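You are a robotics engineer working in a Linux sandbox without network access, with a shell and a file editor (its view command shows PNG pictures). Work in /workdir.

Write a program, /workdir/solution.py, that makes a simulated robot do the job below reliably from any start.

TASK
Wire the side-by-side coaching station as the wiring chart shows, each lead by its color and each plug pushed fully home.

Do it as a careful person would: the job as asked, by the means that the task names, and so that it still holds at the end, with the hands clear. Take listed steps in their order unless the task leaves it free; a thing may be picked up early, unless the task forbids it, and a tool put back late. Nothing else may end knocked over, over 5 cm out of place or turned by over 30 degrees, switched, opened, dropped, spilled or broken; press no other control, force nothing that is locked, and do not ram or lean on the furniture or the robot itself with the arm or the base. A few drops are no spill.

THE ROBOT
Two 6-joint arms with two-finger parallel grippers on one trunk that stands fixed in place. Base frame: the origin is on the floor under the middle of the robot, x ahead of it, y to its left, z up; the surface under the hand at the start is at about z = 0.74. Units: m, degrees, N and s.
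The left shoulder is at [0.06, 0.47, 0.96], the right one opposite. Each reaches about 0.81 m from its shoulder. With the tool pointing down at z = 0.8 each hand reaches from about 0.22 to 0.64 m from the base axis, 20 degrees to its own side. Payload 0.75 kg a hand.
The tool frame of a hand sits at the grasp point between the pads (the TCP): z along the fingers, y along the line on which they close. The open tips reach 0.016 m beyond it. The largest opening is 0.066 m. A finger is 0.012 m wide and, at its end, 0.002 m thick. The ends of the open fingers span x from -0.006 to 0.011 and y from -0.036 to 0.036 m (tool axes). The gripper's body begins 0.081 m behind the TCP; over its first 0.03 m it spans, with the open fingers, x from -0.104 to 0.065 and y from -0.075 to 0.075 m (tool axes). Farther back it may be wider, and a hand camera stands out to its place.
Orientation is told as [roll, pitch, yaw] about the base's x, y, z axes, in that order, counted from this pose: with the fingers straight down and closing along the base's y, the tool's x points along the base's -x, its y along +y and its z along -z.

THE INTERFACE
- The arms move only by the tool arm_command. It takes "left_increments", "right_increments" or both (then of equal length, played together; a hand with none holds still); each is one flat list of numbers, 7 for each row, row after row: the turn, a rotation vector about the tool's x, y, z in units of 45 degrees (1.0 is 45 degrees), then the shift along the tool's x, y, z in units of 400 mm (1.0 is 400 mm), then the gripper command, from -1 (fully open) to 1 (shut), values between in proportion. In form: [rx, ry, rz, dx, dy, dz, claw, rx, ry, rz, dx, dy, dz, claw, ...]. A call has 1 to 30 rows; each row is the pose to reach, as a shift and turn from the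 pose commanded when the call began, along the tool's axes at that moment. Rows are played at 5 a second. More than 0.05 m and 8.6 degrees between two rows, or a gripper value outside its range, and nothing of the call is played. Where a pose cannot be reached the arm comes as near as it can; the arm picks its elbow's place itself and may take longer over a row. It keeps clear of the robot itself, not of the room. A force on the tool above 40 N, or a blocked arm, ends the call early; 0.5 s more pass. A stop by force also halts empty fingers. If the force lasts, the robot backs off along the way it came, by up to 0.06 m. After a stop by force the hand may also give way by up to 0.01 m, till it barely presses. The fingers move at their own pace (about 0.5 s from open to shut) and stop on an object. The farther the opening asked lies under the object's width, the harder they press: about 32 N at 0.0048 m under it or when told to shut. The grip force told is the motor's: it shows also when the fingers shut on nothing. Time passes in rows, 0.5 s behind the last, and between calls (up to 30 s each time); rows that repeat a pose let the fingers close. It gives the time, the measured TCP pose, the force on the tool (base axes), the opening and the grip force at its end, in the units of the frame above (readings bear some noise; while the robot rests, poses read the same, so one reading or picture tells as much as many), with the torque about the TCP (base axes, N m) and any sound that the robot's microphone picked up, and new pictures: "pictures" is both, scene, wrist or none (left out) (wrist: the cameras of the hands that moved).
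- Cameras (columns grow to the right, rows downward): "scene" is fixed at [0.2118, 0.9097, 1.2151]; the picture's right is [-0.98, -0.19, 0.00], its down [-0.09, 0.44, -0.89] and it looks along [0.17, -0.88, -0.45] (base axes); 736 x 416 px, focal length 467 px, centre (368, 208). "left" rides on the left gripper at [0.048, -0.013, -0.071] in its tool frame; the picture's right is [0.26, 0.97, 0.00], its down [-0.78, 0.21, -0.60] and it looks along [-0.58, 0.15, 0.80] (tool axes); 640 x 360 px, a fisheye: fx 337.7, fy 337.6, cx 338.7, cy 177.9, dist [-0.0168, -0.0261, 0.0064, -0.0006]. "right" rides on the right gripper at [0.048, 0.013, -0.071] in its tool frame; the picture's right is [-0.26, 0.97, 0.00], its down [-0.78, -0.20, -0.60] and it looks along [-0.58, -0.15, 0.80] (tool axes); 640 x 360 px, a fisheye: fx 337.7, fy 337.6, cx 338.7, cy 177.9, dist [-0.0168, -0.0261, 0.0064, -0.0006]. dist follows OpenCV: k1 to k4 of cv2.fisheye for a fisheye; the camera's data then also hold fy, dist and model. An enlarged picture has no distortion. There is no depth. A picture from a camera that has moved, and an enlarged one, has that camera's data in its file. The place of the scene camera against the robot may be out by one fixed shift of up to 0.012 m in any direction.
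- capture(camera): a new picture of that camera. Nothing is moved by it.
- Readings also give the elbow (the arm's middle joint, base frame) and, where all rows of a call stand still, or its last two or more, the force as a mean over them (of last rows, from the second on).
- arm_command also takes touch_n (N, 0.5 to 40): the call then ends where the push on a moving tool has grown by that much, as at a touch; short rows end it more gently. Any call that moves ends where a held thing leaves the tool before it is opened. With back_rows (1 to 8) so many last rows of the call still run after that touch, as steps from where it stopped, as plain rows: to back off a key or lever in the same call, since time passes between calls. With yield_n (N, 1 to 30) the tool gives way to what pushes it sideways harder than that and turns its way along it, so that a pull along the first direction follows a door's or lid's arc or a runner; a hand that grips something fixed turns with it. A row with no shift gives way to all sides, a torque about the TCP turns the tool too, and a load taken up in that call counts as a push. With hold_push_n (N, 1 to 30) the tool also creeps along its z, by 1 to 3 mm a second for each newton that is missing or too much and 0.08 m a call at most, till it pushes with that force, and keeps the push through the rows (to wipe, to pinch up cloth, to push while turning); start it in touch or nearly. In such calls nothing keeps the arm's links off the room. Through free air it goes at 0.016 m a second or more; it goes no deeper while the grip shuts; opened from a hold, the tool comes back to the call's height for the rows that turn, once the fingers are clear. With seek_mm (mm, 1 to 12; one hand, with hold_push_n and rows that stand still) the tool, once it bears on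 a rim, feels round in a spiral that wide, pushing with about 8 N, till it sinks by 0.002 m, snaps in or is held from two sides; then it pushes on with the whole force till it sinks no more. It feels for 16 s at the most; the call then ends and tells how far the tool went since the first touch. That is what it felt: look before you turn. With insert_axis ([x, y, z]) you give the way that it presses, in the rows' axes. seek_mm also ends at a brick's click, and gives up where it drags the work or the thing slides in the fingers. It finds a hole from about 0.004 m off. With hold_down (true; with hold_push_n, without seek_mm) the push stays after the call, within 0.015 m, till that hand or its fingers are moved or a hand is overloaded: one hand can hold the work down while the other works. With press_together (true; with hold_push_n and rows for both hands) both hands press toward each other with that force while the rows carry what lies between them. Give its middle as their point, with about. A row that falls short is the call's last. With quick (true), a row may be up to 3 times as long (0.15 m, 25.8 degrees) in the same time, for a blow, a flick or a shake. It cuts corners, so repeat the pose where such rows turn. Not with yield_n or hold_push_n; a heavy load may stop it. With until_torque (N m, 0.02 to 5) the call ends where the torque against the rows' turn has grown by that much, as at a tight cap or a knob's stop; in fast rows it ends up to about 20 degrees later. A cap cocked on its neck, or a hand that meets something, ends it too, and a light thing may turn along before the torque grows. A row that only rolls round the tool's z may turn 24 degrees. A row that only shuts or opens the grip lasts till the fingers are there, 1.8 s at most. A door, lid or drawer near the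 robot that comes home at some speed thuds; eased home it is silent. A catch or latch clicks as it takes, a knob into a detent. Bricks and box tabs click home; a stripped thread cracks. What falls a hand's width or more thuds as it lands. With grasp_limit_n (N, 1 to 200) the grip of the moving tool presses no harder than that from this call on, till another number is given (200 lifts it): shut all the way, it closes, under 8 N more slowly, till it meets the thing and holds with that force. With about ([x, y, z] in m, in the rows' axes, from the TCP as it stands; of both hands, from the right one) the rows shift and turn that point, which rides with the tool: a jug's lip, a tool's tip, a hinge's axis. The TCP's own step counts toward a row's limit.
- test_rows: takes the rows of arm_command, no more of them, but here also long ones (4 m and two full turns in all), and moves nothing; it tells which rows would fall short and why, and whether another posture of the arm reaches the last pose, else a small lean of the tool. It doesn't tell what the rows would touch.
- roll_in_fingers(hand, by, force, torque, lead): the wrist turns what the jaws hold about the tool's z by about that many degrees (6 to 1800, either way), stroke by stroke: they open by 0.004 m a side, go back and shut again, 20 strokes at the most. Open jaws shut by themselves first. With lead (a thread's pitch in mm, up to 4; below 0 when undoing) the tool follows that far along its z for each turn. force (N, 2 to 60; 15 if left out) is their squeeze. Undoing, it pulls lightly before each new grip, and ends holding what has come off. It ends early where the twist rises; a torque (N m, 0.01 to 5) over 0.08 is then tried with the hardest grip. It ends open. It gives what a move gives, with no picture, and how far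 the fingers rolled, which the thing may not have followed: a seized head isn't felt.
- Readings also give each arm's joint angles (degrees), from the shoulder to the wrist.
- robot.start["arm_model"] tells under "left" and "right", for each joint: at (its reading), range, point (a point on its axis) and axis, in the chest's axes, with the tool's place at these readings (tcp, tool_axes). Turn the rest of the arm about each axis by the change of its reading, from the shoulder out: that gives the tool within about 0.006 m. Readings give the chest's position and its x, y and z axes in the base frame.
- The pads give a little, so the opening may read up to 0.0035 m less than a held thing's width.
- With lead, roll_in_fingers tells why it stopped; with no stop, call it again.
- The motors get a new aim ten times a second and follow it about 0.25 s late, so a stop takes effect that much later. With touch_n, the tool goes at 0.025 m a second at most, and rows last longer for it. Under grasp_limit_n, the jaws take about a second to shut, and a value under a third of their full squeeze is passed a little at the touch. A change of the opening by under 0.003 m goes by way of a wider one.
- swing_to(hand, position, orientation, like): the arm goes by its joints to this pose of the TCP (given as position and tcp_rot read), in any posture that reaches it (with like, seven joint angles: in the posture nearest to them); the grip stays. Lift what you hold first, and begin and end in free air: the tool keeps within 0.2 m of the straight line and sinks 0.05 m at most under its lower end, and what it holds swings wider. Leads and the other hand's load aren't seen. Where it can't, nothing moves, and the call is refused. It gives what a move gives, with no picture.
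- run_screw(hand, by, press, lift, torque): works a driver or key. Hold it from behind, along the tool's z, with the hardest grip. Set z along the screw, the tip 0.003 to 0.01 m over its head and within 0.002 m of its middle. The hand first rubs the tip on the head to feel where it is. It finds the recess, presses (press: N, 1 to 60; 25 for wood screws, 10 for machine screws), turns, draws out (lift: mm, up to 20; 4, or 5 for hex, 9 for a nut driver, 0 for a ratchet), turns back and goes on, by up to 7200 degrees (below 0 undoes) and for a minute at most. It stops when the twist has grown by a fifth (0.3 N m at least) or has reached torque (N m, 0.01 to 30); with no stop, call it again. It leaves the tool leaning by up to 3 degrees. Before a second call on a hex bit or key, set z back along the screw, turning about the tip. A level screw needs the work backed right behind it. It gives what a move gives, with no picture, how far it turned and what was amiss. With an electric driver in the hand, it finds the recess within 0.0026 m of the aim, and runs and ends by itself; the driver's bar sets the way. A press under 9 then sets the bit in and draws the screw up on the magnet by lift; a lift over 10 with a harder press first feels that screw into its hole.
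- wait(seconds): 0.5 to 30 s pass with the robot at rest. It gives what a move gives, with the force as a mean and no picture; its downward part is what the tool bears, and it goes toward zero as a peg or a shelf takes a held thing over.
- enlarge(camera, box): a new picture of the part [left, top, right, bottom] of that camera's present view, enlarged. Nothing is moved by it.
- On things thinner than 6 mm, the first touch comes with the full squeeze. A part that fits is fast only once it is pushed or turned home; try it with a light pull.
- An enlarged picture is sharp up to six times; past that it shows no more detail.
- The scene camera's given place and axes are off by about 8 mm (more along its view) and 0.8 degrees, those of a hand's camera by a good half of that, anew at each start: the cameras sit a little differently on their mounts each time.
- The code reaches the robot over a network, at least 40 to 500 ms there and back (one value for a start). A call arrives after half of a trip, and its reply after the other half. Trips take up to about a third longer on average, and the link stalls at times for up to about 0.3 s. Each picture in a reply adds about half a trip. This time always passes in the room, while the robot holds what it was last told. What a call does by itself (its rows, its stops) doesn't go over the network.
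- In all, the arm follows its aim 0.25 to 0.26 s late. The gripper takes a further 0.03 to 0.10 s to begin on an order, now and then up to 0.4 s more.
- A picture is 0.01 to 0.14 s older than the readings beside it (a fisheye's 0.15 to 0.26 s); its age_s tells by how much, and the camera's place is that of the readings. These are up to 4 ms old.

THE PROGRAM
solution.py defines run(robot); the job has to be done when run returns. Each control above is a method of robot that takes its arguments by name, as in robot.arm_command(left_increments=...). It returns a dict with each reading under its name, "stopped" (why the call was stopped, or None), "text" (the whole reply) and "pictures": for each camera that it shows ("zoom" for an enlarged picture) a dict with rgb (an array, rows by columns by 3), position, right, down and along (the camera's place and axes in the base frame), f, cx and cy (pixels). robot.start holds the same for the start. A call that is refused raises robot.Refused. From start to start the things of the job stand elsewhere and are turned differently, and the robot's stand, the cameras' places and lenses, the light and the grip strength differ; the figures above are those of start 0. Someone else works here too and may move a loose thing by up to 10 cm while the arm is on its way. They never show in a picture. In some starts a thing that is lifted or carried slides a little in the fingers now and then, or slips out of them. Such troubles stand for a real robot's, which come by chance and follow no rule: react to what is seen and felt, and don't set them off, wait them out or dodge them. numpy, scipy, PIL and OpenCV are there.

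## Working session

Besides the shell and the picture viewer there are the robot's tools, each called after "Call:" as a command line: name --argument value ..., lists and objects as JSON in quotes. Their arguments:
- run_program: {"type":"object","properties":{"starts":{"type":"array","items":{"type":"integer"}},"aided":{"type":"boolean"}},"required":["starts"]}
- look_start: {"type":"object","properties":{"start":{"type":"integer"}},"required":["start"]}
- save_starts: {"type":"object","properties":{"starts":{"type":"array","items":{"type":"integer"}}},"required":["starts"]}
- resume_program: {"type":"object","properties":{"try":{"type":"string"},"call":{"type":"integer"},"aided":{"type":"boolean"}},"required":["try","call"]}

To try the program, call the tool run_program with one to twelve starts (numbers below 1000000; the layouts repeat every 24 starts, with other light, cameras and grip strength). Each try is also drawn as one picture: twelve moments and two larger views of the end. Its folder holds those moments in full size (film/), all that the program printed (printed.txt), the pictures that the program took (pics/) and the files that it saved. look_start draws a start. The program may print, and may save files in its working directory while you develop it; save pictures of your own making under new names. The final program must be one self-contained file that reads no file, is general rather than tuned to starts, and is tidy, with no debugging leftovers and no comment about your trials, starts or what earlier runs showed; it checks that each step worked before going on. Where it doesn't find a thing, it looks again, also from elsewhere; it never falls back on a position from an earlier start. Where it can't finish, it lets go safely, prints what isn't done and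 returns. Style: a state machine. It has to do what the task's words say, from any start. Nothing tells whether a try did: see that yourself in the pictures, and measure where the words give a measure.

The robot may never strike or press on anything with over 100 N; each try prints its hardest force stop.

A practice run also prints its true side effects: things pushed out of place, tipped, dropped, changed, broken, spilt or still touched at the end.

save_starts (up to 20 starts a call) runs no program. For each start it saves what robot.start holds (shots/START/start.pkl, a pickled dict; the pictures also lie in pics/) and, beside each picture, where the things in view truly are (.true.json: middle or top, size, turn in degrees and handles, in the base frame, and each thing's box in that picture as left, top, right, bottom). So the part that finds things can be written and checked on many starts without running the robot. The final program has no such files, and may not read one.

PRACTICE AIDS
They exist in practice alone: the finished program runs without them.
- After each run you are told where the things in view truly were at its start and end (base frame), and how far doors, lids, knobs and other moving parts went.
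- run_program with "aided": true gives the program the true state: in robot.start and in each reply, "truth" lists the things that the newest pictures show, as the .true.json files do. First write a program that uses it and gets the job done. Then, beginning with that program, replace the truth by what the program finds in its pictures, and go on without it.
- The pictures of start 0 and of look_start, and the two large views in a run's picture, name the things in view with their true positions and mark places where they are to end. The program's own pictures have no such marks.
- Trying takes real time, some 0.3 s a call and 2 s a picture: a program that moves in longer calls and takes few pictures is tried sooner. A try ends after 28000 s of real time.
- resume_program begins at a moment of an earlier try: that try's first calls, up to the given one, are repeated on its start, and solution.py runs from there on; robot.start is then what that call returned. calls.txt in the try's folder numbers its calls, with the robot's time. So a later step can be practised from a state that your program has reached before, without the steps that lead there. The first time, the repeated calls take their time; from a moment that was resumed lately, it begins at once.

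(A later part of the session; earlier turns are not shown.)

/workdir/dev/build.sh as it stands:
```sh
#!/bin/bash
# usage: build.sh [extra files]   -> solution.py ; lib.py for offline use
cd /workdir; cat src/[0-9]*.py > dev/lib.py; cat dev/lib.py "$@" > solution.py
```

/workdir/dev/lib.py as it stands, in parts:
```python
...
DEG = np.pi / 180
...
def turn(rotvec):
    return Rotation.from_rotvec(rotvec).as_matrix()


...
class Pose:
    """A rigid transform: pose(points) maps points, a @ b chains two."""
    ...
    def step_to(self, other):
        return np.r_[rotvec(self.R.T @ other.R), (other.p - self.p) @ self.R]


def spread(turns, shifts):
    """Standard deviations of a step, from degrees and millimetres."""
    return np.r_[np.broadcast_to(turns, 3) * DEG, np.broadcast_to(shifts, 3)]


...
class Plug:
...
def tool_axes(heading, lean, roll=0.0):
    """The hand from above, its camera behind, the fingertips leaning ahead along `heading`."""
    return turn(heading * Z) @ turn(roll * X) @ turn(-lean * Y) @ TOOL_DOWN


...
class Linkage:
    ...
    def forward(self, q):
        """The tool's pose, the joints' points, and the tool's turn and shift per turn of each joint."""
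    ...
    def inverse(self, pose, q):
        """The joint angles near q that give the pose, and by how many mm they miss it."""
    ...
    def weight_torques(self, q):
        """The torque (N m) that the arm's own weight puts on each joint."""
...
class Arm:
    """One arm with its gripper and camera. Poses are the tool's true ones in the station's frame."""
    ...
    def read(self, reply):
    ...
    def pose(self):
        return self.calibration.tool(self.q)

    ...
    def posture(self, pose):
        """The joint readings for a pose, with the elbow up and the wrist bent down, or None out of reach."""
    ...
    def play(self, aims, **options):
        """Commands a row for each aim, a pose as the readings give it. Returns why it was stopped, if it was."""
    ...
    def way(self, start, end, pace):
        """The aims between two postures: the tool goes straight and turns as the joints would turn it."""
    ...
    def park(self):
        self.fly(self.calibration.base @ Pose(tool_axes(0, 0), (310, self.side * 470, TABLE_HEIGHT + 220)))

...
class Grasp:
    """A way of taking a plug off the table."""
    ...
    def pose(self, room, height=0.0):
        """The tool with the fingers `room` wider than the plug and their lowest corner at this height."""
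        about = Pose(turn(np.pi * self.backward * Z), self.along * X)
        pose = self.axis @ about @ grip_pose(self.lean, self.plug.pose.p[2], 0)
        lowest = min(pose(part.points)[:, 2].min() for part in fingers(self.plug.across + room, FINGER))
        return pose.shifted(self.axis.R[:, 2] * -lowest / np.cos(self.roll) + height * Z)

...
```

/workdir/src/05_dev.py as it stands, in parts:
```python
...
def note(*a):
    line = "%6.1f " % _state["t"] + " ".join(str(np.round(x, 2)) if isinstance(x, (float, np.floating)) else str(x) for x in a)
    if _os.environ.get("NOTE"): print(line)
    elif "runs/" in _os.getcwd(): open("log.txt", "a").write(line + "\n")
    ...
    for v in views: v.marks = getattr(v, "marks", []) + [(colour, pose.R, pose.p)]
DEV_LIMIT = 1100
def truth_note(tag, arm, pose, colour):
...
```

View /workdir/runs/009_start19/film.png

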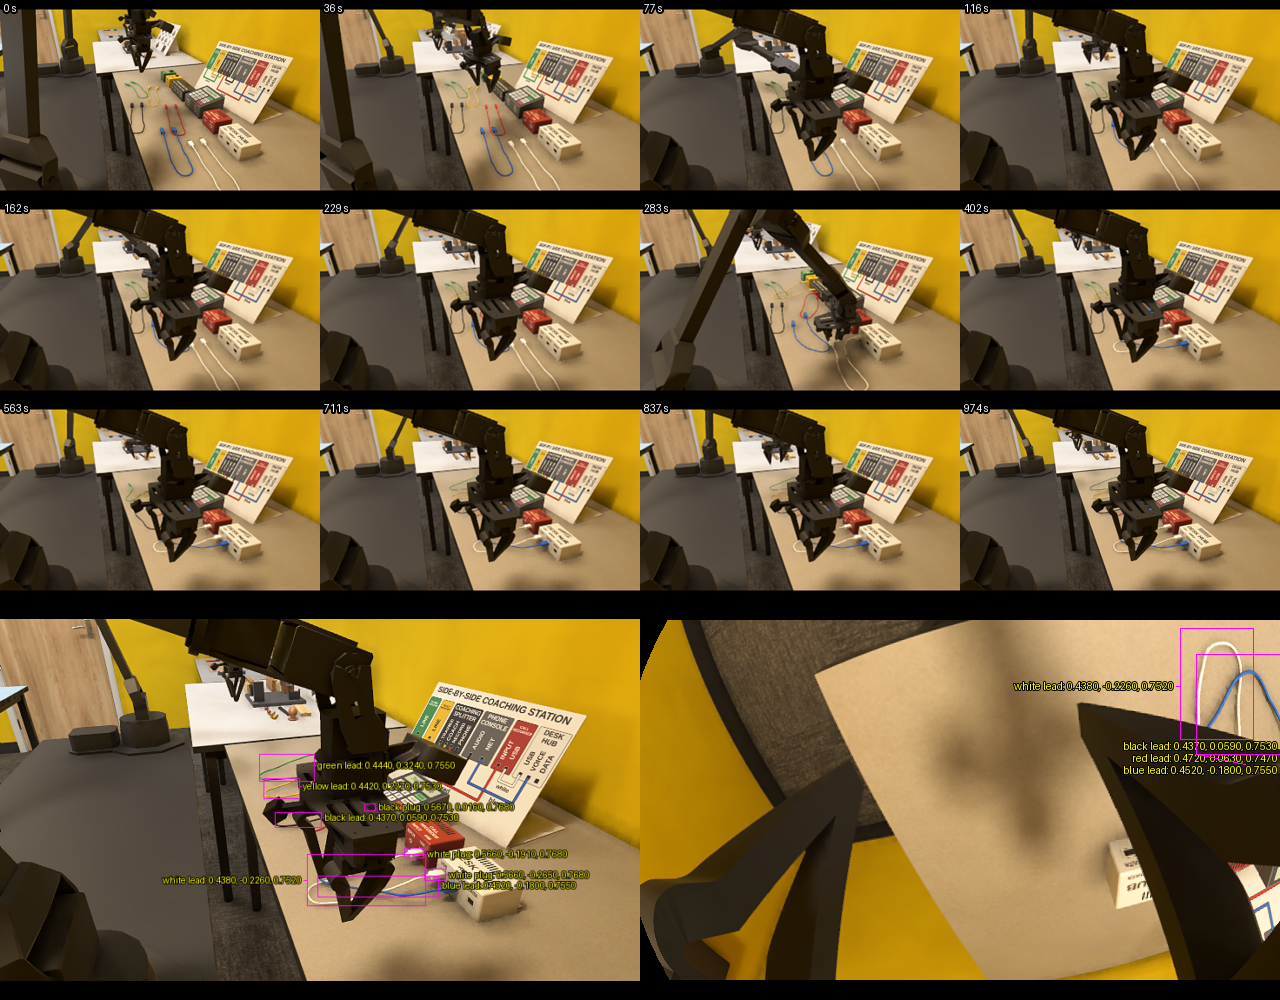

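```bash
cd /workdir && cat > dev/lg.sh <<'E'
#!/bin/bash
# lg.sh RUN t0 t1 [grep -v pattern]
awk -v a=$2 -v b=$3 '$1>=a && $1<=b' /workdir/runs/$1/log.txt | grep -v -E "${4:-zzzz}" | sed -E "s/ +/ /g; s/'insert_axis': \[[^]]*\],?//; s/ drift .*//; s/the commanded pose is now the measured one//; s/the (left|right) tool went since the first touch/went/" | awk '{ if ($2=="go") {$1="";$2=""; printf "%s", $0} else printf "\n%s", $0}' | cut -c1-240
E
chmod +x dev/lg.sh; dev/lg.sh 009_start19 421 470 located; echo; echo ------; dev/lg.sh 009_start5 114 137 located;  echo; echo ------; dev/lg.sh 009_start5 226 250 located
```

```text
 424.1 #214 l [-47.9 187.1 35.3] F [0.3 0.4 0.2] gap 10.4   [-0.11 -0.36 -0.31 0.21 0.02 -0.03] [-2.88 1.08 -4.76]
 424.1 == align green splitter TRAINEE 0
 424.1 #215 view 60 l f 576.5
 424.1 learn left [0.18 0.17 0.16 0.87 0.83 0.8 ] [ 0. -0. -0.11 -0.09 -0.84 -0.09]
 424.1 in hand 0.78 [-0. -0.95 0.46 0.26 0.07 0.17]
 424.1 pose align [-32.81 186.42 23.4 ] [ 0.48 -0.47 0.14]
 424.1 TRUTH align [0.535, 0.225, 0.764] err [16.44 8.76 -0.28] yaw -90.0 tilt 89 [0.757, 0.77]
 426.0 #216 l [-36.5 187.5 37.7] F [-3.2 1.8 -0.2] gap 10.4   [ 0.02 -0.15 -0.24 0.02 0.1 0.14] [-1.36 1. -2.54]
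 427.1 #217 l [-33.3 186.8 38.4] F [-4. 2.8 0.6] gap 10.4   [-0.02 -0.16 -0.06 -0.07 -0.06 0.22] [-1.12 0.29 -1.84]
 428.5 #218 l [-31.4 186.7 40.7] F [-0.2 0.3 -2. ] gap 10.4   [-0.01 -0.04 0.21 0.12 -0.33 0.14] [0.27 0.2 0.52]
 428.5 pose before [-32.81 186.42 23.4 ] [ 0.48 -0.47 0.14]
 428.5 TRUTH before [0.552, 0.225, 0.768] err [33.44 9.02 3.7 ] yaw -90.0 tilt 89 [0.761, 0.775]
 428.5 == insert green splitter TRAINEE 0
 446.1 #219 l [-24.3 194.3 39.7] F [-10.3 -2.6 -1.6] gap 10.4 {'hold_push_n': 18,  'seek_mm': 5} went: [0.0038, 0.0102, -0.0078]
 446.1 pose pushed [ -9.51 193.94 27.34] [-0.22 1.45 -1.2 ]
 446.1 TRUTH pushed [0.557, 0.232, 0.769] err [15.04 8.31 0.37] yaw -98.0 tilt 111 [0.753, 0.785]
 448.6 #220 l [-12.1 192.1 42.7] F [-23.8 4.7 -4.4] gap 10.9 {'hold_push_n': 28, } 
 448.6 pose pushed more [ 2.4 191.76 29.96] [-0.32 2.94 -0.92]
 448.6 TRUTH pushed more [0.565, 0.23, 0.772] err [11.14 8.67 0.47] yaw -105.0 tilt 143 [0.747, 0.796]
 448.6 == let_go green splitter TRAINEE 0
 450.1 #221 l [ -8.2 189.9 45.5] F [-22.5 1.4 1.1] gap 21.6 
 451.7 #222 l [ -6.7 198.4 110.7] F [ 5.4 -2.5 -1.5] gap 21.3   [1.37 0.7 0.25 0.95 2.39 0.13] [16.48 8.45 10.15]
 451.7 == check green splitter TRAINEE 0
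 455.8 #223 l [-19.4 243.7 139.3] F [-4.2 2.3 -0.4] gap 65.5   [ 0.28 0.4 0.54 -0.04 0.23 0.19] [4.59 0.68 6.37]
 455.8 #224 view 61 l f 888.1
 455.8 learn left [0.15 0.17 0.13 0.56 0.62 0.62] [-0.18 0.08 -0.08 0.11 0.38 -0.77]
 455.8 seat 0.06 [ 7.9 -0.25 0.17]
 455.8 pose check [ 7.9 185.75 28.37] [ 0. -0.09 -0.18]
 455.8 TRUTH check [0.554, 0.242, 0.746] err [ -5.55 26.72 -23.38] yaw -96.0 tilt 90 [0.74, 0.753]
 455.8 !! the plug is not in its socket
 455.8 == choose green splitter TRAINEE 1
 455.8 grasp left [-204.93 63.87 6.5 ] 78.53 lean 38.0 roll 0.0 False 0.24
 455.8 == approach black console AUDIO 0
 463.9 #225 l [-206.5 41.2 63.3] F [ 1. -1.3 -0.1] gap 43.7   [ 0.13 -0.73 0.01 1.3 0.06 -0.45] [ 3.82 3.68 -4.58]
 463.9 #226 view 62 l f 652.3
 463.9 plug black [-253.1 73.03 6.5 ] -102.71 0.71 False
 463.9 plug black [-206.28 63.2 6.5 ] 78.0 0.59 False
 463.9 plug black [-338.07 190.68 6.5 ] 115.22 0.38 False
 463.9 plug black [-296.73 161.36 6.5 ] 88.44 0.38 False
 463.9 pose hover [-203.59 76.02 6.63] [ 0.05 -0.09 78.32]
 463.9 TRUTH hover [0.375, 0.105, 0.746] err [20.41 8.01 -1.21] yaw -13.0 tilt 90 [0.74, 0.753]
 463.9 == take black console AUDIO 0
 466.7 #227 l [-204.8 59.9 34.1] F [ 2.3 -4.4 -2.2] gap 27.6   [ 0.19 -0.56 0.01 0.78 0.03 -0.5 ] [ 2.8 3.28 -3.7 ]
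 467.9 #228 l [-204.7 56.2 36.6] F [ 0.1 0.5 -1. ] gap 27.6   [ 0.01 -0.05 0.37 0.71 -0.06 -0.22] [ 2.87 -0.42 1.75]
 469.1 #229 l [-205.7 56.5 33.3] F [-1. 1.4 0.9] gap 27.6   [ 0. 0.12 -0.17 0.49 0.37 0.13] [ 1.9 -0.1 0.49]

------

 114.3 #61 l [-45.3 270.8 38.5] F [ 0.9 -1. 2.3] gap 10.5   [-0.01 -0.27 0.11 -0.21 -0.03 -0.11] [-0.27 -0.24 -1.48]
 114.3 == align yellow coach amplifier LINE 0
 114.3 #62 view 22 l f 570.3
 114.3 learn left [0.18 0.2 0.16 1.06 0.97 1.03] [ 0.04 -0.06 -0.16 0.3 -0.69 -0.6 ]
 114.3 in hand 0.7 [ 0. -0.89 0.86 0.42 0.28 0.4 ]
 114.3 pose align [-29.59 270.49 26.43] [-0.03 -0.74 0.98]
 114.3 TRUTH align [0.438, 0.359, 0.767] err [ 0.15 13.6 0.24] yaw -89.0 tilt 90 [0.76, 0.774]
 115.8 #63 l [-37.3 271.3 38.5] F [-4. 0.5 2.2] gap 10.5   [-0.07 -0.14 -0.25 0.13 0.19 -0.12] [-1.64 0.15 -1.79]
 116.7 #64 l [-33.2 271.9 38.2] F [-3.2 0.8 0.3] gap 10.5   [ 0.09 -0.27 -0.08 -0. 0.2 0.18] [-0.62 0.76 -2.07]
 117.8 #65 l [-32.6 271.7 39.6] F [ 0.8 0.1 -1.8] gap 10.5   [ 0.01 -0.13 0.11 0.06 -0.31 -0.2 ] [-0.49 0.54 -0.71]
 117.8 pose before [-29.59 270.49 26.43] [-0.03 -0.74 0.98]
 117.8 TRUTH before [0.451, 0.361, 0.769] err [13.09 15.95 2.22] yaw -90.0 tilt 89 [0.761, 0.776]
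 117.8 == insert yellow coach amplifier LINE 0
 132.7 #66 l [-23.9 279.7 43.9] F [-15.8 2.1 -4.4] gap 10.5 {'hold_push_n': 18,  'seek_mm': 5} went: [0.004, 0.01, -0.0002]
 132.7 pose pushed [ -9.11 279.88 31.72] [0.43 2.16 0.22]
 132.7 TRUTH pushed [0.456, 0.368, 0.774] err [-2.58 13.56 1.36] yaw -87.0 tilt 104 [0.761, 0.787]
 134.9 #67 l [ -8.3 276.2 47.8] F [-27. 4.2 -2.2] gap 10.5 {'hold_push_n': 28, } 
 134.9 pose pushed more [ 6.44 276.39 35.45] [0.17 2.51 0.53]
 134.9 TRUTH pushed more [0.464, 0.365, 0.773] err [-10.06 14.31 -3.43] yaw -79.0 tilt 139 [0.749, 0.797]
 134.9 == let_go yellow coach amplifier LINE 0
 136.2 #68 l [ -7.9 272.3 48.3] F [-29.4 1.1 1.8] gap 20.3 

------

 226.1 #112 r [ -34.1 -190.2 37.7] F [ 3.7 4.6 -2.4] gap 10.5   [ 0.74 -1.18 1.04 0.76 0.34 0.28] [ 8.63 -2.19 -4.86]
 226.1 == align red recorder INPUT 0
 226.1 #113 view 32 r f 504.9
 226.1 learn right [0.17 0.17 0.19 0.78 0.67 0.67] [-0.04 -0.07 0.04 -0.03 0.04 0.11]
 226.1 in hand 0.68 [ 0. -1.85 -0.94 -0.43 -0.24 0.46]
 226.1 pose align [ -17.7 -190.44 24.03] [-0.33 -2.43 -0.79]
 226.1 TRUTH align [0.452, -0.102, 0.763] err [ 3.67 -4.2 -0.54] yaw -90.0 tilt 92 [0.755, 0.771]
 227.6 #114 r [ -33.1 -189.3 41.8] F [-0.5 -0.5 -2.7] gap 10.5   [ 0.3 -0.19 0.18 0.1 0.14 0.53] [ 2.72 -1.27 -0.73]
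 228.7 #115 r [ -31.6 -189. 42.9] F [-2.2 -3.2 1.1] gap 10.5   [ 0.19 0.1 -0.15 0.03 0.25 0.28] [ 1.22 -0.96 0.37]
 229.6 #116 r [ -31.4 -188.8 43.1] F [-1.6 -3.3 0.1] gap 10.5   [ 0.17 0.17 -0.24 -0.03 0.36 0.3 ] [ 0.93 -0.76 0.58]
 229.6 pose before [ -17.7 -190.44 24.03] [-0.33 -2.43 -0.79]
 229.6 TRUTH before [0.453, -0.1, 0.768] err [ 4.69 -2.2 4.46] yaw -90.0 tilt 90 [0.761, 0.776]
 229.6 == insert red recorder INPUT 0
 245.8 #117 r [ -20.1 -188.2 47.9] F [-0.9 -1.3 -1.2] gap 10.5 {'hold_push_n': 18,  'seek_mm': 5} went: [0.0091, -0.0034, 0.0022] | stopped in row 8 (right hand): it sank and bears again, or is held from two sides; 
 245.8 pose pushed [ -5.26 -187.94 32.46] [-0.64 3.83 1.4 ]
 245.8 TRUTH pushed [0.463, -0.1, 0.772] err [ 2.23 -4.37 -1.17] yaw -92.0 tilt 79 [0.76, 0.784]
 248.4 #118 r [ -9.5 -187. 42. ] F [-2.3 -2. 3.2] gap 10.5 {'hold_push_n': 28, } heard: snap | stopped in row 8 (right hand): the force on the tool passed its limit at 40 N (the readings are from after the stop); 
 248.4 pose pushed more [ 4.52 -187.44 25.87] [-2.11 6.78 0.43]
 248.4 TRUTH pushed more [0.469, -0.099, 0.768] err [-1.6 -4.13 0.86] yaw -90.0 tilt 91 [0.76, 0.775]
 248.4 == let_go red recorder INPUT 0
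 249.5 #119 r [ -9.5 -186.2 41.9] F [0.1 1.5 1.3] gap 20.7 
```

```bash
cd /workdir && dev/lg.sh 009_start5 541 660 "located|pose |view"
```

```text
 543.6 #271 r [ -23.9 -401.7 141.8] F [-1.6 -1.8 0.3] gap 65.9   [ 0.06 0.23 0.18 -0.2 -0.09 0.79] [0.89 0.58 2.55]
 543.6 learn right [0.16 0.19 0.13 0.85 0.67 0.59] [-0.4 0.31 -0.12 0.26 0.07 -0.07]
 543.6 seat 0.56 [0.31 0.57 0.03]
 543.6 == choose blue hub VOICE 0
 543.6 grasp left [-187.03 278.69 6. ] 97.61 lean 15.0 roll 0.0 False 2.09
 543.6 == approach green splitter TRAINEE 0
 547.9 #273 r [-169.8 -560.9 220.9] F [ 3.5 -0.2 -0.8] gap 65.9   [ 0.42 0.32 -0.11 -0.66 0.14 0.91] [-0.09 0.3 0.89]
 551.8 #274 l [-184.3 255.5 65.7] F [ 1. -0.2 1. ] gap 44.0   [-0.04 -0.7 0.5 -0.48 -0.31 0.14] [-0.21 -1.36 -1.96]
 551.8 plug green [-192.8 277.79 6. ] 94.1 0.82 False
 551.8 TRUTH hover [0.287, 0.369, 0.746] err [ 1.47 9.76 -0.32] yaw 4.0 tilt 90 [0.74, 0.753]
 551.8 == take green splitter TRAINEE 0
 553.6 #276 l [-192.1 272.6 37.7] F [ 1. -0.8 0.8] gap 25.1   [-0.26 -0.33 0.69 -0.73 -0.57 0.56] [ 0.6 -3.13 0.08]
 554.6 #277 l [-192.6 274.9 20.2] F [ 1.2 -0.7 2.2] gap 25.1   [-0.07 -0.3 0.38 -0.36 -0.42 0.32] [ 0.07 -0.79 -0.46]
 555.5 #278 l [-192.3 275.7 18. ] F [-4.1 -1.4 20.2] gap 24.1   [ 0. 0.43 0.26 -0.37 -0.91 0.32] [ 0.4 -0.06 2.87]
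 556.4 == recover green splitter TRAINEE 0
 556.4 !! starting over with this plug
 558.0 #280 l [-197.8 276.9 60.8] F [ 0. 0.7 -3.5] gap 15.3 
 558.0 == let_go green splitter TRAINEE 1
 559.3 #281 l [-197.2 276.4 61.6] F [-0.2 0.1 -2. ] gap 25.2 
 560.8 #282 l [-214.7 275.7 116.1] F [ 2.1 -1.5 -1.8] gap 25.2   [-0.62 0.15 -0.38 0.19 0.08 -0.62] [-2.47 -0.63 -0.49]
 560.8 == choose green splitter TRAINEE 1
 560.8 == search green splitter TRAINEE 1
 567.1 #283 l [-140.8 431.2 186.7] F [-3.3 -0.6 -1.7] gap 65.9   [ 0.13 1.42 -0.2 -0.42 0.02 0.18] [-0.2 -0.61 6.05]
 567.1 plug green [-246.35 259.26 6. ] 90.94 0.68 False
 567.1 plug green [-193.33 275.67 6. ] 93.94 0.66 False
 567.1 == choose green splitter TRAINEE 1
 567.1 grasp left [-193.33 275.67 6. ] 93.94 lean 15.0 roll 0.0 False -0.4
 567.1 == approach green splitter TRAINEE 1
 574.5 #285 l [-191.4 253.7 62.7] F [ 0.2 -0.6 1.5] gap 44.0   [ 0.3 -1.48 0.74 -0.51 -0.24 0.62] [ 0.43 -0.04 -4.96]
 574.5 plug green [-192.92 278.27 6. ] 94.25 0.8 False
 574.5 TRUTH hover [0.287, 0.369, 0.746] err [ 1.51 9.32 -0.25] yaw 4.0 tilt 89 [0.739, 0.753]
 574.5 == take green splitter TRAINEE 1
 576.3 #287 l [-192.9 276.7 36.6] F [ 1.2 -1.3 1.2] gap 25.1   [ 0.28 -0.35 0.25 -0.49 -0.24 0.72] [-0.15 0.57 -1.02]
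 577.3 #288 l [-193.8 276.8 20. ] F [ 1.6 -0.6 1.7] gap 25.1   [ 0.05 -0.19 0.05 -0.28 -0.23 0.36] [-1.07 0.62 -0.65]
 578.2 #289 l [-194.2 277.2 18. ] F [-4.5 1.2 20.1] gap 24.4   [-0.13 0.54 -0.1 -0.13 -0.89 0.18] [-1.41 1.07 2.84]
 579.6 #290 l [-192.1 277.4 18. ] F [-6.1 1.9 24.4] gap 17.8   [ 0.12 0.55 -0.03 0.17 -0.58 0.19] [0.64 1.26 2.84]
 580.8 #291 l [-192.2 277.2 18. ] F [-7.1 4.3 25.2] gap 10.6 
 580.8 TRUTH gripped [0.287, 0.369, 0.746] err [ 0.92 8.26 -0.59] yaw 3.0 tilt 89 [0.739, 0.753]
 582.7 #292 l [-192.6 262.9 75.7] F [-0.7 1. -2.2] gap 10.5   [-0.02 -0.34 -0.23 -0.02 0.31 0.16] [-1.41 0.66 -2.37]
 582.7 == weigh_up green splitter TRAINEE 1
 582.7 == carry green splitter TRAINEE 1
 588.4 #293 l [-48. 188.2 34.6] F [ 0.8 -0.9 0.8] gap 10.5   [ 0.05 -0.52 -0.45 0.24 0.38 -0.38] [-2.96 2.23 -5.41]
 588.4 == align green splitter TRAINEE 1
 588.4 learn left [0.16 0.16 0.15 0.72 0.66 0.61] [ 0.05 0.02 -0.01 -0.01 -0.42 0.19]
 588.4 in hand 0.78 [ 0. 0.55 0.15 -1.02 0.05 -0.19]
 588.4 TRUTH align [0.434, 0.277, 0.763] err [ 3.08 13.78 -0.2 ] yaw -90.0 tilt 88 [0.756, 0.77]
 589.9 #295 l [-37.6 188.2 34.8] F [-3.2 2.3 1.8] gap 10.5   [ 0.01 -0.55 -0.16 -0.33 -0.31 0.21] [-3.56 1.93 -5.08]
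 591.1 #296 l [-32. 185.6 38.1] F [-1.7 0.9 -2.6] gap 10.5   [-0.18 -0.27 0.04 0.19 -0.01 -0.08] [-0.88 -0.68 -1.79]
 592.0 #297 l [-31.5 185.8 38.5] F [ 0.2 -0.5 -1.6] gap 10.5   [-0.17 -0.17 -0.06 0.33 0.07 -0.2 ] [-0.89 -0.46 -1.4 ]
 592.8 #298 l [-31.2 186.1 39.3] F [-0.1 0.8 -2.6] gap 10.5   [-0.09 -0.06 0.02 -0.13 -0.25 -0.06] [-1.1 -0.16 -0.59]
 592.8 TRUTH before [0.451, 0.275, 0.768] err [20.13 12.27 4.79] yaw -90.0 tilt 89 [0.761, 0.775]
 592.8 == insert green splitter TRAINEE 1
 606.3 #299 l [-25.3 196.8 41.7] F [-17.3 3.1 -4.5] gap 10.5 {'hold_push_n': 18,  'seek_mm': 5} went: [0.0015, 0.0117, -0.0014]
 606.3 TRUTH pushed [0.456, 0.286, 0.771] err [ 2.27 14.2 0.95] yaw -92.0 tilt 97 [0.761, 0.781]
 608.0 #301 l [-26.6 184.1 49.7] F [ 4.6 -2. -2.4] gap 10.5   [ 0.6 0.51 1.11 1.08 0.89 -0.34] [13.54 -1.9 9.61]
 608.0 == align green splitter TRAINEE 1
 608.0 learn left [0.16 0.16 0.15 0.69 0.62 0.58] [ 0.06 0.04 -0.04 -0.6 0.03 0.01]
 608.0 in hand 0.78 [-0. -8.36 0.46 -1.48 0.03 2.47]
 608.0 TRUTH align [0.456, 0.273, 0.779] err [ 5.05 14.43 -0.07] yaw -93.0 tilt 101 [0.767, 0.791]
 610.8 #303 l [-26.5 185.3 42.8] F [-4.4 1.9 -0.2] gap 10.5   [0.13 0.28 0.27 0.17 0.34 0.44] [ 4.1 -0.72 3.43]
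 611.6 #304 l [-26.1 186. 41.6] F [-4.1 2.6 0.7] gap 10.5   [ 0.08 0.29 -0.01 0.06 0.18 0.09] [ 1.58 -0.04 2.23]
 612.5 #305 l [-26. 186.3 41.1] F [-4.3 2.6 1.3] gap 10.5   [ 0.12 0.08 0.35 -0.11 -0.53 0.01] [1.11 0.3 1.81]
 613.4 #306 l [-25.9 186.6 39.9] F [-0.6 0. 0.6] gap 10.5   [ 0.06 0. 0.15 0.14 -0.21 -0.08] [0.7 0.56 0.59]
 613.4 TRUTH before [0.454, 0.275, 0.769] err [ 2.99 16.35 -10.07] yaw -90.0 tilt 90 [0.761, 0.776]
 613.4 == insert green splitter TRAINEE 1
 618.2 TRUTH pushed [0.467, 0.275, 0.768] err [ 3.71 14.84 0.13] yaw -90.0 tilt 91 [0.76, 0.775]
 619.8 TRUTH pushed more [0.465, 0.275, 0.769] err [ 2.92 14.4 -0.1 ] yaw -90.0 tilt 88 [0.761, 0.777]
 619.8 == let_go green splitter TRAINEE 1
 621.0 #309 l [-13. 185.1 39.4] F [-3.4 0. 6.1] gap 20.4 
 622.5 #310 l [-28.1 185.7 89. ] F [ 4.4 -1.9 -2.2] gap 20.4   [-0.06 -0.37 -0.61 0.36 1.24 -0.61] [-0.12 0.56 -5.41]
 622.5 == check green splitter TRAINEE 1
 626.7 #311 l [-24.5 245.8 138.1] F [ 2.5 -2.2 -0.8] gap 65.7   [ 0.2 0.27 -0.22 -0.41 0.29 0.45] [0.11 0.21 0.9 ]
 626.7 learn left [0.15 0.16 0.13 0.55 0.56 0.56] [-0.21 0.03 -0.09 0.26 0.02 -0.05]
 626.7 seat 0.7 [-3.17 -0.08 -0.29]
 626.7 TRUTH check [0.465, 0.275, 0.768] err [ 3.21 14.73 -0.14] yaw -90.0 tilt 89 [0.761, 0.776]
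 626.7 == choose green splitter TRAINEE 1
 626.7 == search green splitter TRAINEE 1
 629.6 #313 l [-140.4 428.6 184.6] F [ 3.7 -0.2 0.6] gap 65.7   [-0.18 0.99 -0.16 -0.78 0.04 0.4 ] [ 0.19 -3.22 4.02]
 629.6 plug green [-247.34 263.85 6. ] 94.45 0.72 False
 629.6 == choose green splitter TRAINEE 1
 629.6 grasp left [-247.34 263.85 6. ] 94.45 lean 15.0 roll 0.0 False 0.78
 629.6 == approach green trainee amplifier LINE 1
 636.7 #315 l [-243.9 244.3 67.3] F [ 1.1 -1.1 1.2] gap 43.5   [ 0.34 -0.16 0.01 0.6 -0.09 -0.44] [ 1.7 2.36 -0.36]
 636.7 plug green [-246.5 264.98 6. ] 96.12 0.8 False
 636.7 TRUTH hover [0.233, 0.356, 0.746] err [ 1.43 8.02 -0.21] yaw 5.0 tilt 90 [0.74, 0.752]
 636.7 == take green trainee amplifier LINE 1
 638.3 #317 l [-245.5 263.2 38.5] F [ 0.8 -1.4 1.8] gap 24.6   [-0.09 0.26 -0.12 0.5 0.03 -0.21] [0.68 0.31 0.88]
 639.2 #318 l [-245.9 264. 34.3] F [ 0. -0.1 1.4] gap 24.6   [ 0.04 3.22 -0.19 -0.73 -2.83 1.05] [ 0.34 1.11 13.66]
 640.1 #319 l [-246.2 264.3 33.1] F [-0.3 -0.3 2.1] gap 24.6   [-0.01 4.15 -0.17 -1.18 -3.97 1.53] [ 0.02 1.42 17.96]
 641.4 #320 l [-246.3 264.6 32.7] F [-1. -0.5 1. ] gap 14.6   [ 0.01 4.08 -0.21 -1.11 -3.86 1.47] [-0.07 1.64 17.57]
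 642.5 #321 l [-245.6 264.6 32.3] F [-0.6 0.1 1. ] gap 0.0 
 642.5 TRUTH gripped [0.233, 0.356, 0.746] err [ 0.74 6.24 -14.88] yaw 5.0 tilt 90 [0.74, 0.752]
 644.6 #322 l [-245.3 253.2 110.5] F [-0.6 0.7 -3.1] gap 0.0   [ 0.17 3.55 0.52 -0.33 -4.21 1.25] [-1.2 3.48 18.17]
 644.6 == weigh_up green trainee amplifier LINE 1
 644.6 !! the plug is not in the fingers
 644.6 == let_go green trainee amplifier LINE 2
 645.8 #323 l [-244.9 252.8 111.4] F [-0.5 0.9 -3.3] gap 20.0 
 647.3 #324 l [-261.2 255.3 178.4] F [ 0.3 1.2 -2.3] gap 20.0   [-0.3 1.97 0.73 0.37 -2.69 0.11] [-1.3 2.48 12. ]
 647.3 == choose green trainee amplifier LINE 2
 647.3 == search green trainee amplifier LINE 2
 652.1 #325 l [-219. 371.2 191.6] F [ 2.6 -1.1 -1.1] gap 65.8   [ 0.04 1.99 0.79 0.08 -2.6 0.08] [-3.24 0.86 11.02]
 652.1 plug green [-246.78 264.68 6. ] 95.8 0.7 False
 652.1 == choose green trainee amplifier LINE 2
 652.1 grasp left [-246.78 264.68 6. ] 95.8 lean 15.0 roll 0.0 False 0.13
 652.1 == approach green trainee amplifier LINE 2
 657.7 #327 l [-245.8 245.4 75.3] F [1.7 0. 3.1] gap 43.8   [ 0.06 1.5 0.07 -0.15 -2.1 0.14] [-1.23 2.63 7.66]
 657.7 plug green [-246.82 265.17 6. ] 95.92 0.82 False
 657.7 TRUTH hover [0.233, 0.356, 0.746] err [ 1.65 7.99 -0.03] yaw 5.0 tilt 90 [0.74, 0.752]
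 657.7 == take green trainee amplifier LINE 2
 659.4 #329 l [-248. 263.3 45.1] F [ 0.9 -1.2 1.9] gap 24.8   [-0.33 1.72 -0.09 -0.44 -1.81 0.31] [-1.61 0.39 7.48]
```

```bash
cd /workdir && sed -n 58,64p runs/009_start5/calls.txt | cut -c1-250; grep -h -B4 "pose gripped" runs/009_start{5,19}/log.txt | grep -E "#|pose" | awk '{$1=$1};1' | paste - - - | awk '{print}' | sed -E 's/#[0-9]+//g; s/pose gripped//' | cut -c1-190
```

```text
58 106.3 s arm_command
59 107.6 s arm_command
60 109.5 s arm_command
61 114.3 s arm_command
62 114.5 s enlarge
63 115.8 s arm_command
64 116.7 s arm_command
66.8  l [-107.4 358.2 18.6] F [-2.7 -0.4 24.3] gap 18.9	68.6  l [-107.3 358.1 18.6] F [-5.3 -0.4 20.6] gap 10.6	68.6  [-103.93 372.7 6.78] [-0.06 0.07 77.12]
106.3  l [-155.3 360.3 17.9] F [-11.6 -2.2 23.6] gap 18.1	107.6  l [-155.5 360.5 17.9] F [-11.8 -0.3 24.8] gap 10.5	107.6  [-152.82 375.27 6.14] [ 0. 0.02 79.57]
156.6  l [-26.7 278.6 18.1] F [-0.7 1.5 13.8] gap 16.9	157.8  l [-26.8 278.8 18.1] F [-1.1 2.7 12.7] gap 10.6	157.8  [-10.74 283.92 5.72] [ 0.02 -0.35 17.72]
193.0  r [-73.3 -16. 19.9] F [ -6.6 -11.7 8.7] gap 15.1	194.3  r [-72.6 -14.7 19.6] F [-4. -5.8 4.9] gap 10.5	194.3  [-75.62 2.16 5.69] [ -9.87 -14.94 112.25]
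274.9  r [-113. -96. 18.7] F [-3.9 -4.7 15.5] gap 15.8	276.2  r [-113.7 -95.6 18.6] F [-4.3 -4.7 8.1] gap 10.5	276.2  [-112.2 -78.99 6.41] [ 0.11 0.07 84.81]
306.4  l [-122.5 13.4 17.4] F [-7.4 9.8 7.8] gap 15.1	307.7  l [-122.4 12.9 17.3] F [-4.3 5.8 6.9] gap 10.5	307.7  [-121.79 29.72 5.12] [ 0.35 -0.19 87.97]
352.9  l [-180.2 63.2 20.2] F [-2.4 6.8 11.2] gap 17.6	354.1  l [-180.4 62.7 19.8] F [-2. 3.3 8.5] gap 14.0	354.1  [-182.32 79.12 7.88] [-0.49 -0.57 97.05]
418.6  l [-231.2 54.2 25.2] F [0.4 0.1 1. ] gap 17.8	420.1  l [-231.2 54.7 24.1] F [ 0.6 -3.1 5.5] gap 13.9	420.1  [-233.95 72.5 13.09] [ 0.59 -0.34 98.66]
461.1  r [-257. -253.6 28.7] F [-1.3 -0.9 5. ] gap 19.9	462.4  r [-256.4 -253.5 28.8] F [-1.9 -1.2 5.6] gap 0.0	462.4  [-265.79 -237.92 15.36] [ 0.05 -0.17 121.3 ]
477.1  r [ -85.3 -220.4 18.7] F [-2.3 -2.4 3.2] gap 18.1	478.4  r [ -84. -219.4 18.8] F [-3.1 -1.8 2.1] gap 13.9	478.4  [ -79.52 -203.5 7.16] [ 0.2 -0.13 74.06]
522.4  r [ -28.4 -225.6 20.9] F [-6.6 -5.3 7.5] gap 18.8	523.7  r [ -28.1 -225.6 20.1] F [-5.1 -4.4 5.1] gap 14.1	523.7  [ -12.88 -223.68 6.8 ] [15.13 -0.96 -6.29]
579.6  l [-192.1 277.4 18. ] F [-6.1 1.9 24.4] gap 17.8	580.8  l [-192.2 277.2 18. ] F [-7.1 4.3 25.2] gap 10.6	580.8  [-193.13 292.21 6.21] [ 0.09 -0.09 93.59]
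641.4  l [-246.3 264.6 32.7] F [-1. -0.5 1. ] gap 14.6	642.5  l [-245.6 264.6 32.3] F [-0.6 0.1 1. ] gap 0.0	642.5  [-247.02 279.65 20.65] [-0.05 -0.55 95.79]
662.5  l [-248.1 265.6 31.6] F [-0.6 0.3 1.4] gap 14.8	663.8  l [-247.7 265.2 31.4] F [ 0. -0.4 1.8] gap 0.0	663.8  [-249.26 280.31 19.7 ] [ 0.77 -0.29 95.58]
700.9  l [-246.4 265.1 32.4] F [-0.9 -0.5 1.3] gap 14.8	702.1  l [-246.6 265.4 32.1] F [-1.5 0.4 1.3] gap 0.0	702.1  [-248.08 280.44 20.39] [ 0.58 -0.13 95.47]
721.9  l [-246.1 263.7 32.5] F [ 0.3 -1.2 1.6] gap 15.0	723.2  l [-246.4 264. 32.3] F [ 1.3 -1.3 1.4] gap 0.0	723.2  [-247.93 279.04 20.51] [ 0.48 0.1 95.5 ]
744.8  r [-257.5 -256.3 27.7] F [-0.1 -0.6 1.3] gap 18.9	746.1  r [-257.6 -256.5 27.4] F [-2.5 -1.5 1.5] gap 14.7	746.1  [-266.87 -242.15 13.94] [ -0.23 -0.14 122.89]
887.0  l [-245.2 263.6 32.3] F [ 1.4 -0.2 1.2] gap 14.8	888.3  l [-245.4 263.8 32.2] F [ 1.9 -0.6 1.9] gap 0.0	888.3  [-246.85 278.84 20.45] [ 0.43 -0.12 95.54]
908.6  l [-246.2 263.2 32.5] F [ 0.7 -1.5 1.8] gap 15.0	909.9  l [-246.4 263.4 32.4] F [-0.2 -1.2 2.3] gap 0.0	909.9  [-247.97 278.43 20.75] [ 0.36 -0.05 95.74]
1017.1  l [-246.2 263.9 32.7] F [ 1.5 -1.2 1.5] gap 14.6	1018.4  l [-246.2 264.1 32.7] F [-0.1 -0.2 0.1] gap 0.0	1018.4  [-247.62 279.15 20.87] [ 0.28 -0.13 95.52]
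1038.3  l [-246.5 264.3 32.7] F [ 0.7 -0.8 1.6] gap 14.8	1039.5  l [-246.6 264.6 32.6] F [ 0.3 -1.1 1.5] gap 0.0	1039.5  [-248.17 279.65 20.9 ] [ 0.66 -0.03 95.69]
77.3  l [-100.3 8.2 19.9] F [ 1.3 -3.6 12.3] gap 15.3	78.8  l [-100.9 8.3 19.5] F [-4.2 5.2 6.1] gap 10.4	78.8  [-93.99 21.96 6.43] [-12.95 -10.25 76.31]
163.7  l [-71.9 243.3 18.8] F [-3.9 0.3 13.5] gap 15.9	165.2  l [-71.8 243.3 18.8] F [-4.7 -0.4 16.2] gap 10.4	165.2  [-63.07 257.42 6.65] [-0.27 0.07 58.35]
206.3  l [-114.5 236.7 17.7] F [-2.9 0.2 14.8] gap 15.3	207.7  l [-115.2 237. 17.6] F [-4.6 2.4 16. ] gap 10.4	207.7  [-107.54 250.05 5.89] [ 0.13 -0.32 59.49]
245.4  r [ -58.8 -285.4 18.8] F [-3.5 -4.2 20.2] gap 20.0	246.8  r [ -59.4 -285.1 18.9] F [-3.7 -3.6 18.6] gap 15.1	246.8  [ -59. -269.81 6.35] [ 0.22 -0.02 88.35]
286.7  r [-108. -285.3 18.4] F [-4.2 -3.1 16.2] gap 20.0	288.2  r [-107.6 -285.1 18.4] F [-2.7 -2.1 13.1] gap 15.1	288.2  [-106.96 -268.02 5.22] [ 0.23 0.02 87.74]
330.3  r [-125.5 -65. 17.3] F [-0.8 -1.8 7.9] gap 17.9	331.5  r [-126.7 -64.6 17.1] F [-3.2 -2.2 8.5] gap 13.8	331.5  [-123.31 -51.1 5.78] [-0.15 -0.12 76.12]
370.0  r [-200.7 -129.5 17.8] F [-0.2 -2.5 9.7] gap 17.9	371.5  r [-201.6 -129.2 18.1] F [-0.1 -0.1 7.4] gap 13.8	371.5  [-197.53 -110.96 5.61] [ 0.13 -0.18 77.6 ]
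413.7  l [-184.6 384.1 17. ] F [-7.5 2.8 9.9] gap 15.1	415.2  l [-184.3 384.1 16.9] F [-4.6 2.2 12.9] gap 10.4	415.2  [-192.15 396.93 5.04] [ -0.11 -0.06 121.33]
473.0  l [-206.5 56.1 17.8] F [-3.5 6.8 3.5] gap 17.7	474.4  l [-206.1 55.2 17.7] F [-3.4 5. 3. ] gap 13.8	474.4  [-202.08 74.64 6.53] [-0.04 -0.14 78.23]
577.0  l [-249.9 74. 18.2] F [-0.6 0. 16.9] gap 19.0	578.5  l [-250.4 73.7 18. ] F [-2.9 4.1 14. ] gap 13.8	578.5  [-250.09 90.27 6.61] [ 0.43 -0.51 89.07]
642.8  l [-28.1 204.4 17.9] F [-8.2 5.1 8.6] gap 14.8	644.3  l [-27.9 203.8 17.9] F [-6.9 2.4 9.8] gap 10.4	644.3  [-12.92 202.27 6.1 ] [-0.05 -0.07 -5.89]
686.0  l [-211.9 347.8 17.9] F [-8.1 3.3 12. ] gap 16.1	687.4  l [-211.9 347.6 17.8] F [-5.9 2.6 12.6] gap 10.4	687.4  [-214.86 362.39 6.07] [ -0.1 -0.26 101.72]
```

```bash
cd /workdir && python - <<'E'
s=open('/workdir/src/05_dev.py').read()
s=s.replace('DEV_LIMIT = 1100','''DEV_LIMIT = 1300
DEV_REAL = 2700
import threading as _threading
def _watchdog(t0=_time.time()):
    while _time.time() - t0 < DEV_REAL: _threading.Event().wait(5)
    note("WATCHDOG"); _os._exit(3)
if "runs/" in _os.getcwd(): _threading.Thread(target=_watchdog, daemon=True).start()''')
open('/workdir/src/05_dev.py','w').write(s)
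E
cat > dev/exp4.py <<'E'
DEV_REAL=420
def run(robot):
    S=Pose(p=(0,0,740));rng=np.random.default_rng(1);D=[];t0=_time.time()
    note(_os.getcwd(),[t.name for t in _threading.enumerate()])
    for n in ('left','right'):
        a=Arm(robot,n,S);s=a.side
        def test(poses):
            rows=[np.r_[a.aim.step_to(S@p)/spread(45,400),0.25] for p in poses]
            return robot.test_rows(**{n+'_increments':np.ravel(rows).tolist()})
        if n=='left':
          for y,h,roll in ((356,95,0),(150,80,0),(356,95,30),(356,0,0),(356,-90,0),(356,95,-30),(560,95,0)):
            for x in (260,240,220,200,180):
                g=Grasp(a,Plug('green',Pose(turn(h*DEG*Z),(x,y,6))@Pose(p=(15.5,0,0)),1),22*DEG,roll*DEG)
                r=test([g.pose(13,z) for z in (100,60,30,15,0)]);note('T',y,h,roll,x,r['text'].replace('\n',' | ')[:700])
          note({k:v for k,v in r.items() if k!='text'})
        for base in ((430,s*330,120),(520,s*120,140)):
            q0=a.posture(Pose(tool_axes(0,22*DEG),base));cmd=a.linkage.inverse(a.aim,a.q)[0]
            for i in range(18):
                new=q0+rng.normal(size=6)*(2.5*DEG) if i%3==0 else cmd+rng.normal(size=6)*1.0*DEG
                pace=(1,.2)[i%2]
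                a.play(a.way(cmd,new,pace));cmd=new;D.append((n,cmd,a.q,a.linkage.weight_torques(a.q),pace,a.linkage.forward(a.q)[2]))
        a.park()
    _pickle.dump(D,open('lag.pkl','wb'));note('real',_time.time()-t0)
E
bash dev/build.sh dev/exp4.py
```

```text
(no output)
```

Call:
run_program --starts '[5,21,10]'

```text
start 5: the program ran to its end; ended at 98 s after 109 calls; force stops 0; side effects: none; picture: runs/010_start5/film.png
truly, at the start (base frame, m): green lead middle [0.286, 0.235, 0.744]; green plug middle [0.245, 0.365, 0.746], turned 7.0 degrees; green plug middle [0.293, 0.368, 0.746], turned 8.0 degrees; black lead middle [0.288, 0.023, 0.743]; black plug middle [0.248, 0.151, 0.746], turned 8.0 degrees; black plug middle [0.295, 0.159, 0.747], turned 7.0 degrees; white lead middle [0.293, -0.276, 0.742]; white plug middle [0.234, -0.157, 0.745], turned 16.0 degrees; white plug middle [0.281, -0.144, 0.745], turned 16.0 degrees; yellow lead middle [0.321, 0.325, 0.743]; yellow plug middle [0.327, 0.46, 0.746], turned -12.0 degrees; yellow plug middle [0.373, 0.45, 0.746], turned -13.0 degrees; red lead middle [0.381, -0.055, 0.743]; red plug middle [0.363, 0.062, 0.746], turned 23.0 degrees; red plug middle [0.407, 0.08, 0.746], turned 23.0 degrees; blue lead middle [0.383, -0.262, 0.743]
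truly, at the end (base frame, m): green lead middle [0.286, 0.235, 0.744]; green plug middle [0.245, 0.365, 0.746], turned 7.0 degrees; green plug middle [0.293, 0.368, 0.746], turned 8.0 degrees; black lead middle [0.288, 0.023, 0.743]; black plug middle [0.248, 0.151, 0.746], turned 8.0 degrees; black plug middle [0.295, 0.159, 0.747], turned 7.0 degrees; white lead middle [0.293, -0.276, 0.742]; white plug middle [0.234, -0.157, 0.745], turned 16.0 degrees; white plug middle [0.281, -0.144, 0.745], turned 16.0 degrees; yellow lead middle [0.321, 0.325, 0.743]; yellow plug middle [0.327, 0.46, 0.746], turned -12.0 degrees; yellow plug middle [0.373, 0.45, 0.746], turned -13.0 degrees; red lead middle [0.381, -0.055, 0.743]; red plug middle [0.363, 0.062, 0.746], turned 23.0 degrees; red plug middle [0.407, 0.08, 0.746], turned 23.0 degrees; blue lead middle [0.383, -0.262, 0.743]

start 21: the program ran to its end; ended at 104 s after 109 calls; force stops 0; side effects: none; picture: runs/010_start21/film.png
truly, at the start (base frame, m): green lead middle [0.257, 0.301, 0.743]; green plug middle [0.184, 0.415, 0.746], turned 22.0 degrees; green plug middle [0.228, 0.433, 0.746], turned 22.0 degrees; black lead middle [0.32, -0.031, 0.743]; black plug middle [0.223, 0.062, 0.746], turned 36.0 degrees; black plug middle [0.262, 0.09, 0.746], turned 36.0 degrees; white lead middle [0.251, -0.332, 0.742]; white plug middle [0.206, -0.207, 0.745], turned 9.0 degrees; white plug middle [0.253, -0.199, 0.745], turned 10.0 degrees; yellow lead middle [0.397, 0.363, 0.743]; yellow plug middle [0.362, 0.492, 0.746], turned 8.0 degrees; yellow plug middle [0.409, 0.499, 0.746], turned 8.0 degrees; red lead middle [0.384, -0.05, 0.744]; red plug middle [0.337, 0.073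, 0.746], turned 15.0 degrees; red plug middle [0.383, 0.086, 0.746], turned 15.0 degrees; blue lead middle [0.32, -0.304, 0.743]
truly, at the end (base frame, m): green lead middle [0.257, 0.301, 0.743]; green plug middle [0.184, 0.415, 0.746], turned 22.0 degrees; green plug middle [0.228, 0.433, 0.746], turned 22.0 degrees; black lead middle [0.32, -0.031, 0.743]; black plug middle [0.223, 0.062, 0.746], turned 36.0 degrees; black plug middle [0.262, 0.09, 0.746], turned 36.0 degrees; white lead middle [0.251, -0.332, 0.742]; white plug middle [0.206, -0.207, 0.745], turned 9.0 degrees; white plug middle [0.253, -0.199, 0.745], turned 10.0 degrees; yellow lead middle [0.397, 0.363, 0.743]; yellow plug middle [0.362, 0.492, 0.746], turned 8.0 degrees; yellow plug middle [0.409, 0.499, 0.746], turned 8.0 degrees; red lead middle [0.384, -0.05, 0.744]; red plug middle [0.337, 0.073, 0.746], turned 15.0 degrees; red plug middle [0.383, 0.086, 0.746], turned 15.0 degrees; blue lead middle [0.32, -0.304, 0.743]

start 10: the program ran to its end; ended at 98 s after 109 calls; force stops 0; side effects: none; picture: runs/010_start10/film.png
truly, at the start (base frame, m): green lead middle [0.393, 0.238, 0.746]; green plug middle [0.321, 0.344, 0.746], turned -143.0 degrees; green plug middle [0.371, 0.371, 0.746], turned -170.0 degrees; black lead middle [0.363, -0.04, 0.745]; black plug middle [0.332, 0.09, 0.746], turned 4.0 degrees; black plug middle [0.38, 0.093, 0.746], turned 4.0 degrees; white lead middle [0.393, -0.276, 0.743]; white plug middle [0.336, -0.157, 0.745], turned 15.0 degrees; white plug middle [0.382, -0.144, 0.745], turned 15.0 degrees; yellow lead middle [0.444, 0.267, 0.743]; yellow plug middle [0.445, 0.402, 0.746], turned -12.0 degrees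; yellow plug middle [0.49, 0.394, 0.746], turned -6.0 degrees; red lead middle [0.41, -0.09, 0.743]; red plug middle [0.459, 0.036, 0.746], turned -32.0 degrees; red plug middle [0.5, 0.011, 0.746], turned -32.0 degrees; blue lead middle [0.515, -0.34, 0.743]
truly, at the end (base frame, m): green lead middle [0.393, 0.238, 0.746]; green plug middle [0.321, 0.344, 0.746], turned -143.0 degrees; green plug middle [0.371, 0.371, 0.746], turned -170.0 degrees; black lead middle [0.363, -0.04, 0.745]; black plug middle [0.332, 0.09, 0.746], turned 4.0 degrees; black plug middle [0.38, 0.093, 0.746], turned 4.0 degrees; white lead middle [0.393, -0.276, 0.743]; white plug middle [0.336, -0.157, 0.745], turned 15.0 degrees; white plug middle [0.382, -0.144, 0.745], turned 15.0 degrees; yellow lead middle [0.444, 0.267, 0.743]; yellow plug middle [0.445, 0.402, 0.746], turned -12.0 degrees; yellow plug middle [0.49, 0.394, 0.746], turned -6.0 degrees; red lead middle [0.41, -0.09, 0.743]; red plug middle [0.459, 0.036, 0.746], turned -32.0 degrees; red plug middle [0.5, 0.011, 0.746], turned -32.0 degrees; blue lead middle [0.515, -0.34, 0.743]
```

```bash
cd /workdir; head -1 runs/010_start5/log.txt; tail -qn1 runs/010*/log.txt; grep " T " runs/010_start5/log.txt | head -5 | cut -c1-800; grep -m1 "{" runs/010_start5/log.txt | cut -c1-600
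```

```text
   0.0 /workdir/runs/010_start5 ['MainThread', 'Thread-1 (_watchdog)']
  97.7 real 77.49
 104.4 real 81.87
  98.0 real 79.3
   0.0 T 356 95 0 260 every row is in reach
   0.0 T 356 95 0 240 left hand would fall short: row 5 (row 5: the arm would meet the robot's body; short by 0.013 m and 0.0 degrees; no clear posture reaches the last pose from here; it does with the tool turned by [-11.0, 9.0, 4.0] degrees about the base axes)
   0.0 T 356 95 0 220 left hand would fall short: row 2, 3, 4, 5 (row 2: the arm would meet the robot's body; short by 0.009 m and 0.0 degrees; no clear posture reaches the last pose from here; it does with the tool turned by [-23.0, 18.0, 7.0] degrees about the base axes)
   0.0 T 356 95 0 200 left hand would fall short: row 2, 3, 4, 5 (row 2: the arm would meet the robot's body; short by 0.034 m and 0.0 degrees; no clear posture reaches the last pose from here)
   0.0 T 356 95 0 180 left hand would fall short: row 2, 3, 4, 5 (row 2: the arm would meet the robot's body; short by 0.036 m and 0.0 degrees; no clear posture reaches the last pose from here)
   0.0 {'stopped': None, 'left hand would fall short': "row 1, 2, 3, 4, 5 (row 1: the arm would meet the robot's body; short by 0.083 m and 18.0 degrees; no clear posture reaches the last pose from here)", 'pictures': {}}
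```

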